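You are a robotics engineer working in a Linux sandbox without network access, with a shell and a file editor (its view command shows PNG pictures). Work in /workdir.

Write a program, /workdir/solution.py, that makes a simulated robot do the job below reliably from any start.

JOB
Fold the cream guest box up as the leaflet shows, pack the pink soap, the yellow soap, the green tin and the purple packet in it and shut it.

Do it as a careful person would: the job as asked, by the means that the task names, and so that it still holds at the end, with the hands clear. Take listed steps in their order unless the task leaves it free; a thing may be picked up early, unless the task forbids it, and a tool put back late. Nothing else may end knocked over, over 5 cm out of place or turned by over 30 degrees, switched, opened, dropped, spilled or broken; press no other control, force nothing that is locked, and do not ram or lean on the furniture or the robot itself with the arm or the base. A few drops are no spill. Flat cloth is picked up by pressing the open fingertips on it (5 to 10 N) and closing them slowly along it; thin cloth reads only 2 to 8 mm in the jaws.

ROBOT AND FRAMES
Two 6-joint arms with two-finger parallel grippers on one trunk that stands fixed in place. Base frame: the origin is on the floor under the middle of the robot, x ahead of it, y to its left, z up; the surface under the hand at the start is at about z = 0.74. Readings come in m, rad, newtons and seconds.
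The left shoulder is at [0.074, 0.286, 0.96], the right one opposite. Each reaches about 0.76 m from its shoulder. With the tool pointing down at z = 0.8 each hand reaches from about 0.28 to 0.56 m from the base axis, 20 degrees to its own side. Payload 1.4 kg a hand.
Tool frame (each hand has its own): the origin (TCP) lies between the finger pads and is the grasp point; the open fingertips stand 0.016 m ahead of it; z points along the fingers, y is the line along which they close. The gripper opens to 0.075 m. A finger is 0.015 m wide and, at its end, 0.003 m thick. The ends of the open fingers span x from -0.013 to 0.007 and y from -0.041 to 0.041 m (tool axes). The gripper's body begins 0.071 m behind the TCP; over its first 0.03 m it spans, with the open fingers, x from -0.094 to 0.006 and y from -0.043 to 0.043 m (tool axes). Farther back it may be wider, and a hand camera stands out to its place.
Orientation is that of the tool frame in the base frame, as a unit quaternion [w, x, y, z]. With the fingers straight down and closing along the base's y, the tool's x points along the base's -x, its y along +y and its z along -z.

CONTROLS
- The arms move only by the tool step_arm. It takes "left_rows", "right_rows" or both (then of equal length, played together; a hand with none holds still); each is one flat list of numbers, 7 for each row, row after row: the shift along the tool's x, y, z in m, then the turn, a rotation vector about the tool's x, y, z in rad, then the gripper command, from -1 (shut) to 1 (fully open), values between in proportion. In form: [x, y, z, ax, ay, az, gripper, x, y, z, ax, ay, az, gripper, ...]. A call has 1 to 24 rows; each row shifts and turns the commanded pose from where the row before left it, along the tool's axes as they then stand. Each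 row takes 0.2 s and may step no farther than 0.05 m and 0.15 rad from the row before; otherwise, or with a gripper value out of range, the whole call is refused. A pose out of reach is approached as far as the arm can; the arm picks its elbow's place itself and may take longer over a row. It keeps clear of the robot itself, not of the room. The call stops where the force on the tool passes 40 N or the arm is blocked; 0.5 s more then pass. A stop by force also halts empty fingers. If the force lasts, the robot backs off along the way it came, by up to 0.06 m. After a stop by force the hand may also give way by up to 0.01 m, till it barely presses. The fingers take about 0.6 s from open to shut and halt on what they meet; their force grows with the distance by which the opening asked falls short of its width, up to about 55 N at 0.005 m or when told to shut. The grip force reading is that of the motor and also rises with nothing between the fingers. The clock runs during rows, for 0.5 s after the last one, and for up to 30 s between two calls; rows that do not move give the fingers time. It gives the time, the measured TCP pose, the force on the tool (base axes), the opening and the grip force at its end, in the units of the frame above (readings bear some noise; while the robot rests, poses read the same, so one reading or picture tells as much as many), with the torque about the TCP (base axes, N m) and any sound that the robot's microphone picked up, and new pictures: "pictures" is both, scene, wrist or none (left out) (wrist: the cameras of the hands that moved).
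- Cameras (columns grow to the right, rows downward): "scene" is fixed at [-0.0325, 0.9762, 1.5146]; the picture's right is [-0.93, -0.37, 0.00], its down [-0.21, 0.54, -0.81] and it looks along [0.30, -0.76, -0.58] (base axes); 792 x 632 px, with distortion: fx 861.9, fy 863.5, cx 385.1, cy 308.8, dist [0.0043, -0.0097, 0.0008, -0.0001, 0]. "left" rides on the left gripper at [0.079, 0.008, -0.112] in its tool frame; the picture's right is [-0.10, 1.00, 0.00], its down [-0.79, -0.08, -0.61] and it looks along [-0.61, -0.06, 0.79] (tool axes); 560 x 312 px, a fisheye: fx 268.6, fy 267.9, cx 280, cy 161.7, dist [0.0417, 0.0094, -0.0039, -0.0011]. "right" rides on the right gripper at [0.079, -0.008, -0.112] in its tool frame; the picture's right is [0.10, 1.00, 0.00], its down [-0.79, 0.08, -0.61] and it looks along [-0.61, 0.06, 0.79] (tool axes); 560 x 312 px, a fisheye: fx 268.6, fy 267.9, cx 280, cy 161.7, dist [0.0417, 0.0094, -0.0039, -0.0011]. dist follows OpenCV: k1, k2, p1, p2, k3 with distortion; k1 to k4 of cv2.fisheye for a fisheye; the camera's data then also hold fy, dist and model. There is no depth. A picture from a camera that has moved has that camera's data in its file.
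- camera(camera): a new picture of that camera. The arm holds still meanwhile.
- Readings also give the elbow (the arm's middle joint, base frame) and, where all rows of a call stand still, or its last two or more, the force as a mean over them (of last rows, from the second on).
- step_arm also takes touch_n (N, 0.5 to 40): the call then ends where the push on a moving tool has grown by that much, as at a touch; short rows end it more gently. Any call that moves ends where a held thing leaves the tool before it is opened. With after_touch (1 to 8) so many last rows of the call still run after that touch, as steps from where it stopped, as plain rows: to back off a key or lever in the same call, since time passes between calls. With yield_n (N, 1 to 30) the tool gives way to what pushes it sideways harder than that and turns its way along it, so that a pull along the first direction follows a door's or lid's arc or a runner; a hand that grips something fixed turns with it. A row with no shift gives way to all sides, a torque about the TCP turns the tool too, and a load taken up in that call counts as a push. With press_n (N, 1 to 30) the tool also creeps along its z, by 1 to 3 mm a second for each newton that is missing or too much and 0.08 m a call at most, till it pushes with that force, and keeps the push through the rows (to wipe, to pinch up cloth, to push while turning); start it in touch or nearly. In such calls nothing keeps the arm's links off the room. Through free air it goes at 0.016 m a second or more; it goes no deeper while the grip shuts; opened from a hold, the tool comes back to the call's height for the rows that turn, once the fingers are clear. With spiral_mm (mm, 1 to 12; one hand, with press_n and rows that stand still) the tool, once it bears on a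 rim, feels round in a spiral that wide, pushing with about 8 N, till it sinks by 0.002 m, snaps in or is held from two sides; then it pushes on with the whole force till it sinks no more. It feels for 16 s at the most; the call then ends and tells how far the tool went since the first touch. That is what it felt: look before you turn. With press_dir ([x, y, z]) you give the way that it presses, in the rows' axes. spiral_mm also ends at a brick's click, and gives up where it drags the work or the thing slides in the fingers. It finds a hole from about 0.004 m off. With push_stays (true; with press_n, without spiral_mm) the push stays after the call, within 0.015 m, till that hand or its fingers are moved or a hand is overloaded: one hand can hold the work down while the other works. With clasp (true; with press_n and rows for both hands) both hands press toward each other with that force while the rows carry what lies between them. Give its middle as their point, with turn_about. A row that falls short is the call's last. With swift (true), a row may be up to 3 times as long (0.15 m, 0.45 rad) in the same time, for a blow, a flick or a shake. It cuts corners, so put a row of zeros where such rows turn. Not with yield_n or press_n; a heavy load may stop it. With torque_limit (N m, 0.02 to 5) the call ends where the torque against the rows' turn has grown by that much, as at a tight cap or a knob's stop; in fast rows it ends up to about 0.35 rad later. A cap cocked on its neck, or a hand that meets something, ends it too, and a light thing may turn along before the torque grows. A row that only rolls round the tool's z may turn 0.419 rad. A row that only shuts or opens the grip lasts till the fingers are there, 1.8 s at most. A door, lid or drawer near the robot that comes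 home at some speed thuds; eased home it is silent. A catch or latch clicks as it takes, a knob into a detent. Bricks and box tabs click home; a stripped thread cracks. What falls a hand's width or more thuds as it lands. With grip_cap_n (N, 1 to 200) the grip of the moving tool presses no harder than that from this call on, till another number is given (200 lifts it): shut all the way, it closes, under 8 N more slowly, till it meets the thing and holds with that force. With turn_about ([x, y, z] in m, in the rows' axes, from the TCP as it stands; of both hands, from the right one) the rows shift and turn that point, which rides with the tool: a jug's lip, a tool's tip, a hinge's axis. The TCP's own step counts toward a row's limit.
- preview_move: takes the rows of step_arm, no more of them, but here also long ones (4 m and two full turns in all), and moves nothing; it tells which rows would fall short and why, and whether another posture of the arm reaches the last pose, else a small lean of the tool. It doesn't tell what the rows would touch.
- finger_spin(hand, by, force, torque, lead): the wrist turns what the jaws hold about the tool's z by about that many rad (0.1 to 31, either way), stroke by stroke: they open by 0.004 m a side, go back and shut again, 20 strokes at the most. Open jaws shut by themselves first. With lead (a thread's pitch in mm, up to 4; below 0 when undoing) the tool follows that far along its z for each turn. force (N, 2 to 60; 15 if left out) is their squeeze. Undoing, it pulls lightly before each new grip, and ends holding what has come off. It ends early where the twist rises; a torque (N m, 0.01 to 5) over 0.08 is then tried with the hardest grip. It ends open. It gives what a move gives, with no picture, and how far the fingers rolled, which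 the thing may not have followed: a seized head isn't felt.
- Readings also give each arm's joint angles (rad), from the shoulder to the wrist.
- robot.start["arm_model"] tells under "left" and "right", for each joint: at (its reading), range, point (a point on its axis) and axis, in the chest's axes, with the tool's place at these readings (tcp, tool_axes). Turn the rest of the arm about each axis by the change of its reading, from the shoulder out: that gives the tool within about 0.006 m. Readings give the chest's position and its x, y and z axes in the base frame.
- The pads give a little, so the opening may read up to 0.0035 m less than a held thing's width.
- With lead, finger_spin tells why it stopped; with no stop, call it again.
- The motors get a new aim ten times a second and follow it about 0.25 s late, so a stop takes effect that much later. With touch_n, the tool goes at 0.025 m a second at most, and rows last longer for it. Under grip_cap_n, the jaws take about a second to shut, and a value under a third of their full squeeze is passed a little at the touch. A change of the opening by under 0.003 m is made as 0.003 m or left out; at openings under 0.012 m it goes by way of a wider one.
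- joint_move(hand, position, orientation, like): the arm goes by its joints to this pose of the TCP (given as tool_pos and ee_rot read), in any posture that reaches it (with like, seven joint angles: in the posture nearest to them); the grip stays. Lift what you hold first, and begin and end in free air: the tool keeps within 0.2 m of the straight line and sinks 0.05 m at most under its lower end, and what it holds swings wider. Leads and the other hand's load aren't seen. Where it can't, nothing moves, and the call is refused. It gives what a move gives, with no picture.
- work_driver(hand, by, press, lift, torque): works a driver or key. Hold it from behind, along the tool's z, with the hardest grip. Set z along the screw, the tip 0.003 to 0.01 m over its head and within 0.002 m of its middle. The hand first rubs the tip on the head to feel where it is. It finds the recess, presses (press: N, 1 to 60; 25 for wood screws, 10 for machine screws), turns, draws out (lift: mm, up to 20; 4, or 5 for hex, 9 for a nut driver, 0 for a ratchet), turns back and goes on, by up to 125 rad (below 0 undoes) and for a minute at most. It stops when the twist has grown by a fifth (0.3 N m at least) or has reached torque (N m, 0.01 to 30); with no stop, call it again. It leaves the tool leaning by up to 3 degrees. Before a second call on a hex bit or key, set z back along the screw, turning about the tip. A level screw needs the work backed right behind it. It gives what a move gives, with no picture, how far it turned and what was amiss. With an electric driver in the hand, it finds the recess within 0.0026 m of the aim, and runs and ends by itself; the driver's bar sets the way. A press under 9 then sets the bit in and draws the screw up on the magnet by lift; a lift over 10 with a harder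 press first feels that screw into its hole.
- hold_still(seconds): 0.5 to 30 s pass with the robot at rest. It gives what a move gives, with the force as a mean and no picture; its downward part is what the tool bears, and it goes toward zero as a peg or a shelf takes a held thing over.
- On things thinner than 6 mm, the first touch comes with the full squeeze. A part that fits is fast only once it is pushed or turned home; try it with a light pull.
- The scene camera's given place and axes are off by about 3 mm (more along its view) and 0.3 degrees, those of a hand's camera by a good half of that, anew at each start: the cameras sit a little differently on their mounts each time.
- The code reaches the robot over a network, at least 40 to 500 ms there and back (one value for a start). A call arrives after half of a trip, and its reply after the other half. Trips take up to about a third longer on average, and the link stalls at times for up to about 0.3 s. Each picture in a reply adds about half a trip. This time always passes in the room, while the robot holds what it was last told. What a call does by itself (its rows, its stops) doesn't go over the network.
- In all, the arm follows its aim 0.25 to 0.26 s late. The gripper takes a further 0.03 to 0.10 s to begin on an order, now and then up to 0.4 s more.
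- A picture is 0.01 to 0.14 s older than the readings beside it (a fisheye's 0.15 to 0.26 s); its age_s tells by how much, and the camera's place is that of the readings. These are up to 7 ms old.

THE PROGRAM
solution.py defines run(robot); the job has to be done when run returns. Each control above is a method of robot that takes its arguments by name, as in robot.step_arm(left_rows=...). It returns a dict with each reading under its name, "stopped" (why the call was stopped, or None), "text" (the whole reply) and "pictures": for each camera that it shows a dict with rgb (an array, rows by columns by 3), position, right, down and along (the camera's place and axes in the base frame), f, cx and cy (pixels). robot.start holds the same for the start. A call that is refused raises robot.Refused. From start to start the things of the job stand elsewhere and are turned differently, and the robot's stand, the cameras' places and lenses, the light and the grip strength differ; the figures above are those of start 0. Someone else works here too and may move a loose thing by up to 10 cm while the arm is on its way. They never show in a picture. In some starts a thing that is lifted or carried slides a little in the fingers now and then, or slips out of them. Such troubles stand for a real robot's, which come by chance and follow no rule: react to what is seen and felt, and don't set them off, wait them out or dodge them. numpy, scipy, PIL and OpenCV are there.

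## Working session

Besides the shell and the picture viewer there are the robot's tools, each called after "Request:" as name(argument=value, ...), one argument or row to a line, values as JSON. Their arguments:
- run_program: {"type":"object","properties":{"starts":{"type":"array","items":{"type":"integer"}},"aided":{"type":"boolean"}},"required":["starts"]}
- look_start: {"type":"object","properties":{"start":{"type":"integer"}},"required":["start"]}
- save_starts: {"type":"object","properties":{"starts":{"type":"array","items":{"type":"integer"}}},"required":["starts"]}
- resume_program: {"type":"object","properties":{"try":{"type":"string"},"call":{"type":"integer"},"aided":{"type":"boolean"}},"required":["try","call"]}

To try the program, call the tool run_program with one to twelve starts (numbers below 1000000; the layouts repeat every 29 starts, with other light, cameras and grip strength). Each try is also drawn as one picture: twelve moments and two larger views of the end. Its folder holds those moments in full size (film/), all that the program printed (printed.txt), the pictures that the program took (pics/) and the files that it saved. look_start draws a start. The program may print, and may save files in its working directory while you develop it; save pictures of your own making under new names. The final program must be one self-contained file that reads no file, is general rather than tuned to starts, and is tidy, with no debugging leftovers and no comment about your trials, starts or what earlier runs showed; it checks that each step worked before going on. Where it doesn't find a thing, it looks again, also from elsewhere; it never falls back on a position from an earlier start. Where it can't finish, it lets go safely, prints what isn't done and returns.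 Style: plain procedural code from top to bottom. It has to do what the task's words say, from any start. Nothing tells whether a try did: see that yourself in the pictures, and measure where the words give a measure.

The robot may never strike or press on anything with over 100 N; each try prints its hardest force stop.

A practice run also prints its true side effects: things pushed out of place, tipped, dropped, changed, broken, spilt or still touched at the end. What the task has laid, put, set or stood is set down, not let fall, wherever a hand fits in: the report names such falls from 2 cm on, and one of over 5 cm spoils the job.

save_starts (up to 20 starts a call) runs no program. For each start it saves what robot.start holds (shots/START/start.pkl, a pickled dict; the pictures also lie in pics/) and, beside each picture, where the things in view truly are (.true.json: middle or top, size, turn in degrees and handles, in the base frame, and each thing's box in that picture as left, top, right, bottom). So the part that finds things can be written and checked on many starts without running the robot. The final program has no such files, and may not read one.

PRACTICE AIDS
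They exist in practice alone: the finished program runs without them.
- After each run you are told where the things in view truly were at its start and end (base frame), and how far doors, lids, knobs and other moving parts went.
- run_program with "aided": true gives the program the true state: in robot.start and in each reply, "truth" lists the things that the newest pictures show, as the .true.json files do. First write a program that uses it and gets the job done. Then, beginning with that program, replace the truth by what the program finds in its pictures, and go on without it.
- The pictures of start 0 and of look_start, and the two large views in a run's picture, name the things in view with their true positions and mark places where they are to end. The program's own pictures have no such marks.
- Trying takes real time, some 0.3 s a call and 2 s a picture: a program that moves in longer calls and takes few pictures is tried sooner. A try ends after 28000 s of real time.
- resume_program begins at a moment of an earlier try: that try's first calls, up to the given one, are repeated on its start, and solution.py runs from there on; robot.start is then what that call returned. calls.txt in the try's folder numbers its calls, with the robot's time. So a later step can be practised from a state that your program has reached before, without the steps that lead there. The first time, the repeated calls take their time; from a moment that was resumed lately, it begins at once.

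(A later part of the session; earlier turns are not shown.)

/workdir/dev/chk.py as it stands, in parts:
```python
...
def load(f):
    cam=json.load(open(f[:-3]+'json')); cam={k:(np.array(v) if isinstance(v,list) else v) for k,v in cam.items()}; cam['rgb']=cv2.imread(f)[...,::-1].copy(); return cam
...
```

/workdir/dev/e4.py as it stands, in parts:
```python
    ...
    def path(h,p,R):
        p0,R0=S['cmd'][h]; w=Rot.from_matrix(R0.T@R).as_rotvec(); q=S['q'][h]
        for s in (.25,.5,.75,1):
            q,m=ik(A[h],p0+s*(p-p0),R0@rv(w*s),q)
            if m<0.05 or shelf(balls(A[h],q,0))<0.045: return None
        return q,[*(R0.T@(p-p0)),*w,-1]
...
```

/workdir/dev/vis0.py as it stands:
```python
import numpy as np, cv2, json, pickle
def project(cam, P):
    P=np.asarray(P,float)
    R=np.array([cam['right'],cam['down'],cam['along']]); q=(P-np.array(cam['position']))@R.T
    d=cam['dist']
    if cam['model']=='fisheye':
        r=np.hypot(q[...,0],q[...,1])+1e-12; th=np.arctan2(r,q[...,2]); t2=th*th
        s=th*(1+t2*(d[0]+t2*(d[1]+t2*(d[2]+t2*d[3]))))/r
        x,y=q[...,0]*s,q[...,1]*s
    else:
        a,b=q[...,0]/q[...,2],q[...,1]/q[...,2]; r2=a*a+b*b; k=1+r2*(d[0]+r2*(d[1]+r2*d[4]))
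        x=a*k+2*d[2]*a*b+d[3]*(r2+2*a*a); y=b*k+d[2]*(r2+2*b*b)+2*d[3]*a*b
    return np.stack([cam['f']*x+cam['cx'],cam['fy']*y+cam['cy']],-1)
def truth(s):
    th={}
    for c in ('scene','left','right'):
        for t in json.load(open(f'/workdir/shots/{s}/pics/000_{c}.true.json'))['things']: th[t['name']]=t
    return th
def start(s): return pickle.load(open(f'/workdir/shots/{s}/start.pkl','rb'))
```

View /workdir/v/a.jpg

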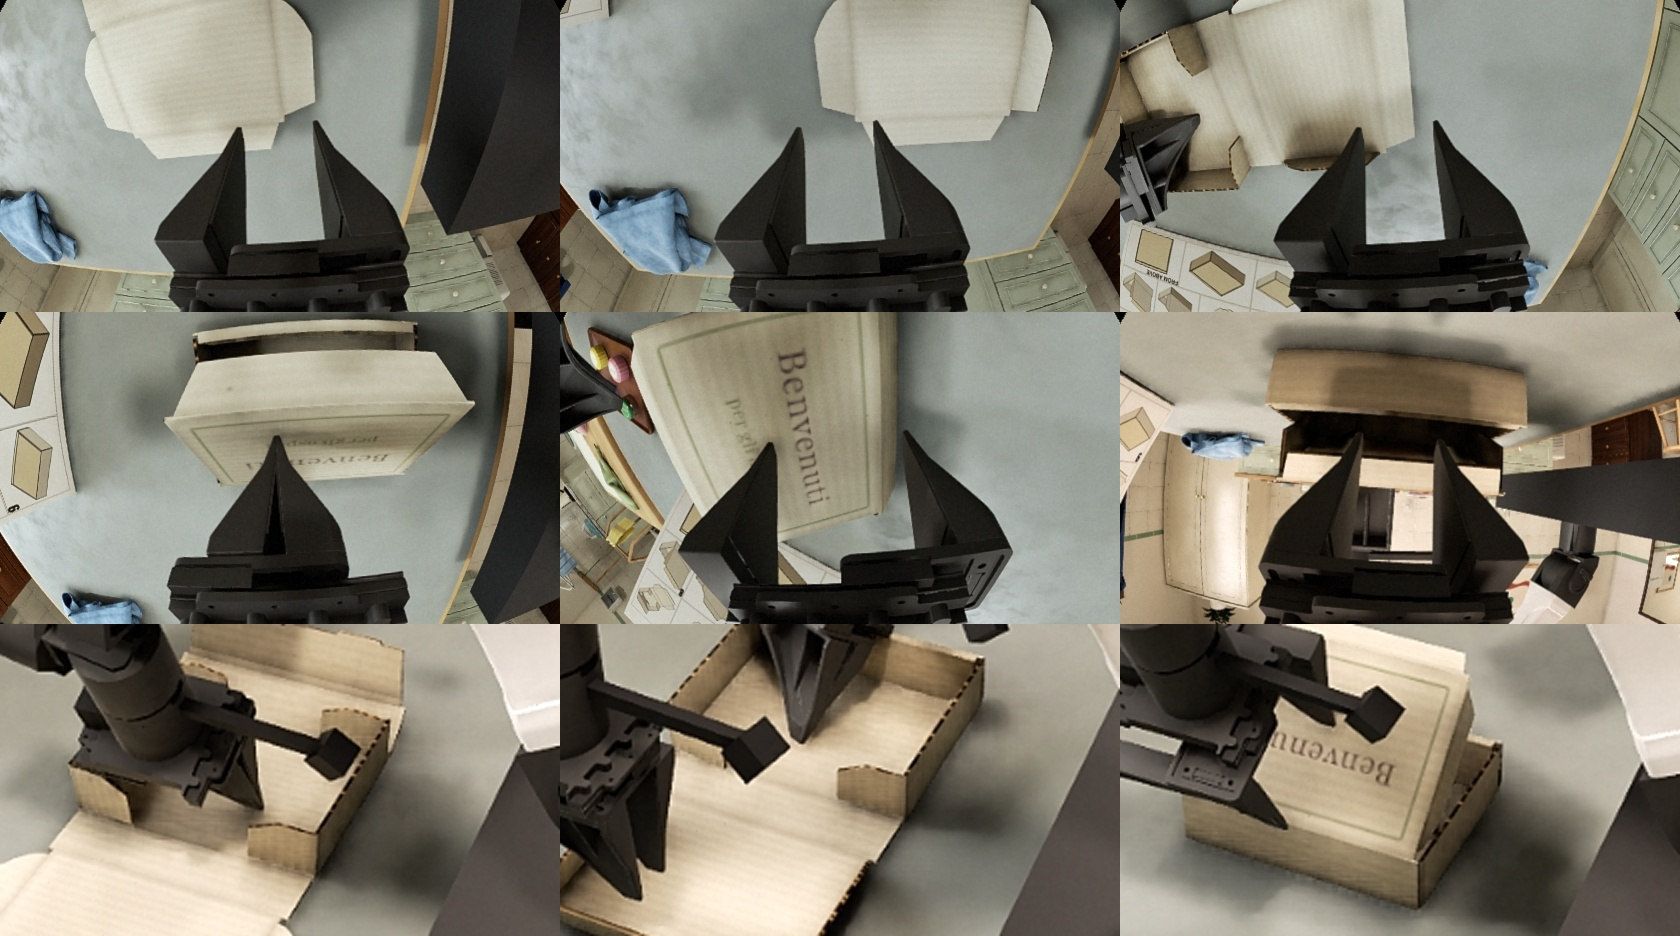

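```bash
cd /workdir; cat dev/dry.py; cat dev/lg.sh; python3 - <<'E'
import sys; sys.path.insert(0,'dev')
from vis0 import *
np.set_printoptions(precision=2,suppress=True,linewidth=200)
for s in range(34):
    t=truth(s); st=start(s); b=t.get('cream guest box'); tr=t.get('cherry wood tray')
    print(s,b and b['centre'],b and b['yaw'],tr and tr['centre'][:2],tr and tr['yaw'],np.array(st['pictures']['scene']['position']),round(st['pictures']['scene']['f']),np.array(st['left_tool_pos']),np.array(st['right_tool_pos']))
print(st['arm_model']['left'])
st,data=pickle.load(open('runs/004_start0/cal.pkl','rb'))
print(len(data), [ (h,np.round(r[h+'_tool_pos'],2).tolist()) for h,c,r in data])
E
```

```text
import sys,os; sys.path.insert(0,'/workdir/dev')
from vis0 import start,truth,project
exec(open('/workdir/solution.py').read())
class Fake:
    dry=1
    def __init__(s,n):
        s.start=start(n) if isinstance(n,int) else pickle.load(open(n,'rb'))
        if 'truth' not in s.start: s.start['truth']=list(truth(n).values())
        s.r=dict(s.start); s.r['text']=''; s.arm=load_arms(s.start); s.n=0
        s.q={h:np.array(s.r[h+'_joint angles'])[JN] for h in HANDS}; s.c={h:(np.array(s.r[h+'_tool_pos']),quat(s.r[h+'_ee_rot'])) for h in HANDS}; s.g={h:s.r[h+'_gripper_width']*1e3 for h in HANDS}
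    def step_arm(s,**kw):
        rows={h:np.reshape(kw[h+'_rows'],(-1,7)) for h in HANDS if h+'_rows' in kw}; n=len(list(rows.values())[0]); s.n+=1; m=np.ones(5)
        qe={h:ik(s.arm[h],*S['cmd'][h],S['q'][h])[0] for h in HANDS}
        for i in range(n):
            for h in rows:
                r=rows[h][i]; p,R=s.c[h]; s.c[h]=(p+R@r[:3],R@rv(r[3:6])); s.q[h]=ik(s.arm[h],*s.c[h],s.q[h])[0]; s.g[h]=(r[6]+1)*37.5
                if np.linalg.norm(r[:3])>.05 or np.linalg.norm(r[3:6])>.15: print('REFUSED',s.n,h,r)
            a,b=[balls(S['true'][h],S['plan'][h].pop(0) if h in rows else S['q'][h],s.g[h]) for h in HANDS]
            ac,bc=[balls(s.arm[h],s.q[h],s.g[h]) for h in HANDS]
            m=np.minimum(m,[min(apart(a,b),apart(ac,bc)+.006),min(shelf(a),shelf(ac)-.01),min(shelf(b),shelf(bc)-.01)]+[(c[:,2]-c[:,3])[c[:,3]>.011].min()-.74 for c in (a,b)])
        if m.min()<0.008: print('call',s.n,'arms,shelfL,shelfR,tableL,tableR',m*1e3,[aim(h)[0] for h in HANDS])
        for h in HANDS:
            pp,RR=fk(s.arm[h],S['q'][h]-S['off'][h])[:2]; x=Rot.from_matrix(RR).as_quat(); s.r[h+'_tool_pos']=pp; s.r[h+'_ee_rot']=np.roll(x,1); s.r[h+'_joint angles']=np.insert(s.q[h],2,0); s.r[h+'_gripper_width']=s.g[h]/1e3
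        s.r['time_s']+=n*.2+.8; return dict(s.r)
    def hold_still(s,**k): return dict(s.r)
    def camera(s,camera):
        if camera=='scene': print('q',[np.degrees(s.q[h]).round() for h in HANDS],'apart',round(1e3*apart(*[balls(s.arm[h],s.q[h],s.g[h]) for h in HANDS])))
        return {}
def log(*a):
    if a[0]=='LIMIT': print(*a)
if __name__=='__main__':
    SEQ=iter([0,18,50]*20); ang=lambda n:{"front wall":45,"wall top":18 if sys._getframe(1).f_code.co_name=="front_up" else 13,"inner wall":0 if sys._getframe(1).f_code.co_name=="front_up" else 37,"back wall":45,"lid":0}.get(n,5 if sys._getframe(1).f_code.co_name=="main" else 76) if sys._getframe(1).f_code.co_name!="stand" else next(SEQ)
    os.chdir('/tmp'); f=Fake(int(sys.argv[1]) if sys.argv[1].isdigit() else '/workdir/'+sys.argv[1]); run(f); print('calls',f.n,'time',round(f.r['time_s']))
for d in runs/$1*; do echo $d; sed -E 's/ oth=[^ ]*//; s/ M=[^ ]*//' $d/log.txt | cut -c1-${3:-150} | tail -n ${2:-30}; done
0 [0.377, 0.099, 0.741] -10.0 [0.328, -0.256] -114.0 [-0.03  0.98  1.51] 862 [0.27 0.04 0.95] [ 0.3 -0.3  1. ]
1 [0.446, 0.125, 0.741] 13.0 [0.423, -0.243] -116.0 [0.35 0.57 1.6 ] 577 [0.27 0.04 0.95] [ 0.35 -0.27  0.95]
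2 [0.524, 0.194, 0.741] -13.0 [0.444, -0.145] -3.0 [0.22 0.66 1.6 ] 744 [0.26 0.09 1.  ] [ 0.35 -0.18  0.95]
3 [0.477, 0.217, 0.741] 34.0 [0.399, -0.153] -13.0 [0.06 0.65 1.51] 710 [0.35 0.19 0.95] [ 0.3  -0.15  1.02]
4 [0.478, 0.199, 0.741] -18.0 [0.432, -0.134] 12.0 [0.06 1.02 1.66] 862 [0.35 0.18 0.95] [ 0.3  -0.15  0.99]
5 [0.485, 0.198, 0.741] -7.0 [0.438, -0.208] 48.0 [0.49 0.67 1.59] 600 [0.32 0.08 0.95] [ 0.33 -0.22  0.95]
6 [0.41, 0.105, 0.741] 7.0 [0.343, -0.2] -81.0 [0.17 0.2  1.78] 703 [0.27 0.06 0.95] [ 0.28 -0.18  1.02]
7 [0.403, 0.089, 0.741] 25.0 [0.407, -0.234] -123.0 [ 0.25 -0.94  1.67] 862 [0.32 0.07 0.95] [ 0.33 -0.22  0.95]
8 [0.444, 0.16, 0.741] -31.0 [0.404, -0.114] 71.0 [0.09 0.74 1.34] 759 [0.3  0.14 1.01] [ 0.31 -0.12  0.95]
9 [0.519, 0.1, 0.741] 77.0 None None [0.51 0.62 1.57] 771 [0.27 0.06 0.95] [ 0.23 -0.5   1.02]
10 [0.47, 0.163, 0.741] -173.0 [0.38, -0.189] -16.0 [0.53 0.8  1.38] 763 [0.27 0.06 0.95] [ 0.3  -0.14  0.98]
11 [0.55, 0.217, 0.741] 44.0 None None [ 0.13 -0.53  1.65] 598 [0.35 0.19 0.95] [ 0.27 -0.45  0.98]
12 [0.382, 0.158, 0.741] 165.0 [0.405, -0.224] 34.0 [ 0.35 -0.32  1.75] 685 [0.27 0.04 0.95] [ 0.3  -0.26  0.95]
13 [0.39, 0.183, 0.741] -30.0 None None [0.49 1.08 1.63] 862 [0.32 0.09 0.95] [ 0.25 -0.47  1.  ]
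14 [0.366, 0.147, 0.741] 31.0 [0.303, -0.166] 52.0 [ 0.3  -0.46  1.59] 751 [0.25 0.1  1.02] [ 0.38 -0.25  0.95]
15 [0.442, 0.07, 0.741] 33.0 [0.47, -0.211] 87.0 [0.31 0.51 1.64] 651 [0.27 0.06 1.  ] [ 0.29 -0.17  1.  ]
16 [0.517, 0.135, 0.741] -22.0 [0.435, -0.159] -46.0 [0.03 1.   1.54] 862 [0.27 0.07 0.98] [ 0.33 -0.21  0.98]
17 [0.329, 0.206, 0.741] -15.0 None None [0.22 0.79 1.46] 827 [0.38 0.21 0.95] [ 0.33 -0.52  0.95]
18 [0.404, 0.163, 0.741] -18.0 [0.383, -0.179] 46.0 [ 0.28 -0.62  1.43] 730 [0.27 0.07 1.  ] [ 0.35 -0.18  0.95]
19 [0.505, 0.178, 0.741] -4.0 [0.396, -0.099] 69.0 [-0.02  1.35  1.9 ] 862 [0.31 0.12 0.95] [ 0.26 -0.46  0.99]
20 [0.445, 0.122, 0.741] 7.0 [0.484, -0.247] -56.0 [-0.2   1.28  1.76] 862 [0.32 0.07 0.95] [ 0.37 -0.26  0.95]
21 [0.429, 0.128, 0.741] 27.0 [0.433, -0.229] 141.0 [0.12 0.66 1.47] 705 [0.33 0.07 0.95] [ 0.33 -0.22  0.98]
22 [0.539, 0.201, 0.741] 34.0 [0.547, -0.103] -154.0 [0.27 0.76 1.46] 614 [0.31 0.13 0.95] [ 0.31 -0.13  0.95]
23 [0.406, 0.219, 0.741] -28.0 [0.31, -0.201] 89.0 [0.37 0.8  1.45] 718 [0.26 0.07 1.01] [ 0.35 -0.17  0.95]
24 [0.401, 0.2, 0.741] 27.0 [0.442, -0.137] 137.0 [0.04 0.62 1.55] 631 [0.31 0.13 1.01] [ 0.35 -0.17  0.95]
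25 [0.477, 0.159, 0.741] -62.0 None None [ 0.29 -0.61  1.68] 862 [0.27 0.06 1.  ] [ 0.31 -0.54  0.95]
26 [0.461, 0.06, 0.741] 4.0 [0.372, -0.253] 40.0 [0.24 0.22 1.7 ] 692 [0.27 0.04 0.95] [ 0.31 -0.24  1.03]
27 [0.426, 0.121, 0.741] -33.0 [0.376, -0.241] 27.0 [0.21 0.6  1.53] 649 [0.32 0.08 0.95] [ 0.31 -0.24  1.  ]
28 [0.433, 0.158, 0.741] -20.0 [0.292, -0.095] -88.0 [-0.23  0.97  1.66] 862 [0.32 0.1  0.95] [ 0.3  -0.14  1.01]
29 [0.377, 0.099, 0.741] -10.0 [0.328, -0.256] -114.0 [0.06 0.69 1.33] 720 [0.27 0.01 0.95] [ 0.36 -0.35  0.95]
30 [0.446, 0.125, 0.741] 13.0 [0.423, -0.243] -116.0 [0.33 0.57 1.6 ] 577 [0.27 0.05 0.95] [ 0.29 -0.17  1.02]
31 [0.524, 0.194, 0.741] -13.0 [0.444, -0.145] -3.0 [ 0.21 -0.66  1.63] 592 [0.31 0.1  0.95] [ 0.31 -0.54  0.95]
32 [0.477, 0.217, 0.741] 34.0 [0.399, -0.153] -13.0 [-0.06  0.65  1.42] 707 [0.31 0.13 0.99] [ 0.31 -0.13  0.97]
33 [0.478, 0.199, 0.741] -18.0 [0.432, -0.134] 12.0 [0.17 0.7  1.51] 842 [0.32 0.11 0.98] [ 0.36 -0.16  0.95]
{'at': [0.56479, 0.32236, 0.0, 1.4666, 1.35717, 1.57586, 0.56706], 'range': [[-2.58309, 3.01942], [-1.53589, 2.05949], [0.0, 0.0], [0.03491, 3.05433], [-1.53589, 1.53589], [0.03491, 3.10669], [-2.05949, 2.05949]], 'point': [[0.06, 0.3, -0.0409], [0.0769, 0.2893, 0.0], [0.0769, 0.2893, 0.0], [0.1475, 0.2445, 0.2504], [0.3605, 0.1095, 0.256], [0.3936, 0.0886, 0.1818], [0.3602, 0.11, 0.1467]], 'axis': [[0.0, 0.0, -1.0], [0.5353, 0.8447, 0.0], [0.0, 0.0, 0.0], [0.5353, 0.8447, 0.0], [0.5353, 0.8447, 0.0], [0.8447, -0.5353, -0.0045], [0.0011, -0.0066, 1.0]], 'slides': [False, False, False, False, False, False, False], 'tcp': [0.3161, 0.1107, 0.0157], 'tool_axes': [[-1.0, -0.0022, 0.0011], [-0.0022, 1.0, 0.0066], [-0.0011, 0.0066, -1.0]]}
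40 [('left', [0.35, 0.07, 0.85]), ('left', [0.34, 0.13, 0.88]), ('left', [0.31, 0.08, 0.84]), ('left', [0.27, 0.19, 0.89]), ('left', [0.36, 0.2, 0.9]), ('left', [0.35, 0.14, 0.9]), ('left', [0.36, 0.2, 0.84]), ('left', [0.34, 0.12, 0.93]), ('left', [0.34, 0.08, 0.83]), ('left', [0.38, 0.13, 0.84]), ('left', [0.35, 0.13, 0.85]), ('left', [0.36, 0.09, 0.84]), ('left', [0.39, 0.13, 0.9]), ('left', [0.38, 0.17, 0.86]), ('left', [0.32, 0.07, 0.85]), ('left', [0.37, 0.08, 0.83]), ('left', [0.36, 0.09, 0.83]), ('left', [0.29, 0.1, 0.91]), ('left', [0.34, 0.15, 0.84]), ('left', [0.4, 0.08, 0.85]), ('right', [0.36, 0.03, 0.86]), ('right', [0.36, 0.04, 0.81]), ('right', [0.34, 0.1, 0.8]), ('right', [0.37, 0.03, 0.81]), ('right', [0.36, 0.09, 0.93]), ('right', [0.33, 0.03, 0.93]), ('right', [0.42, 0.04, 0.83]), ('right', [0.34, 0.1, 0.88]), ('right', [0.3, 0.08, 0.81]), ('right', [0.33, -0.01, 0.88]), ('right', [0.39, 0.03, 0.83]), ('right', [0.39, 0.05, 0.84]), ('right', [0.32, 0.08, 0.88]), ('right', [0.32, 0.09, 0.81]), ('right', [0.34, 0.1, 0.8]), ('right', [0.36, 0.07, 0.87]), ('right', [0.39, 0.08, 0.83]), ('right', [0.38, 0.01, 0.82]), ('right', [0.37, 0.06, 0.85]), ('right', [0.38, 0.02, 0.86])]
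```

```bash
cd /workdir; cat > /tmp/r.py <<'E'
import sys; sys.path.insert(0,'dev')
from vis0 import *
out=[]
for s in map(int,sys.argv[1:]):
    cam=start(s)['pictures']['scene']
    X,Y=np.meshgrid(np.arange(.85,.05,-.003),np.arange(.65,-.5,-.003),indexing='ij')
    u=project(cam,np.stack([X,Y,0*X+.74],-1)).astype(np.float32)
    im=cv2.remap(cam['rgb'][...,::-1].copy(),u[...,0],u[...,1],cv2.INTER_LINEAR)
    P=lambda x,y:(int((.65-y)/.003),int((.85-x)/.003))
    cv2.circle(im,P(.37,.197),int(.219/.003),(0,0,255),1); cv2.rectangle(im,P(.244,-.009),P(.496,.404),(255,0,0),1)
    cv2.putText(im,str(s),(5,20),0,.7,(0,255,255),2); out.append(im)
cv2.imwrite('v/a.jpg',np.vstack([np.hstack(out[i:i+4]) for i in range(0,len(out),4)]))
E
python3 /tmp/r.py 9 10 11 12 17 22 25 28 2 3 8 13 14 19 23 24
```

```text
(no output)
```

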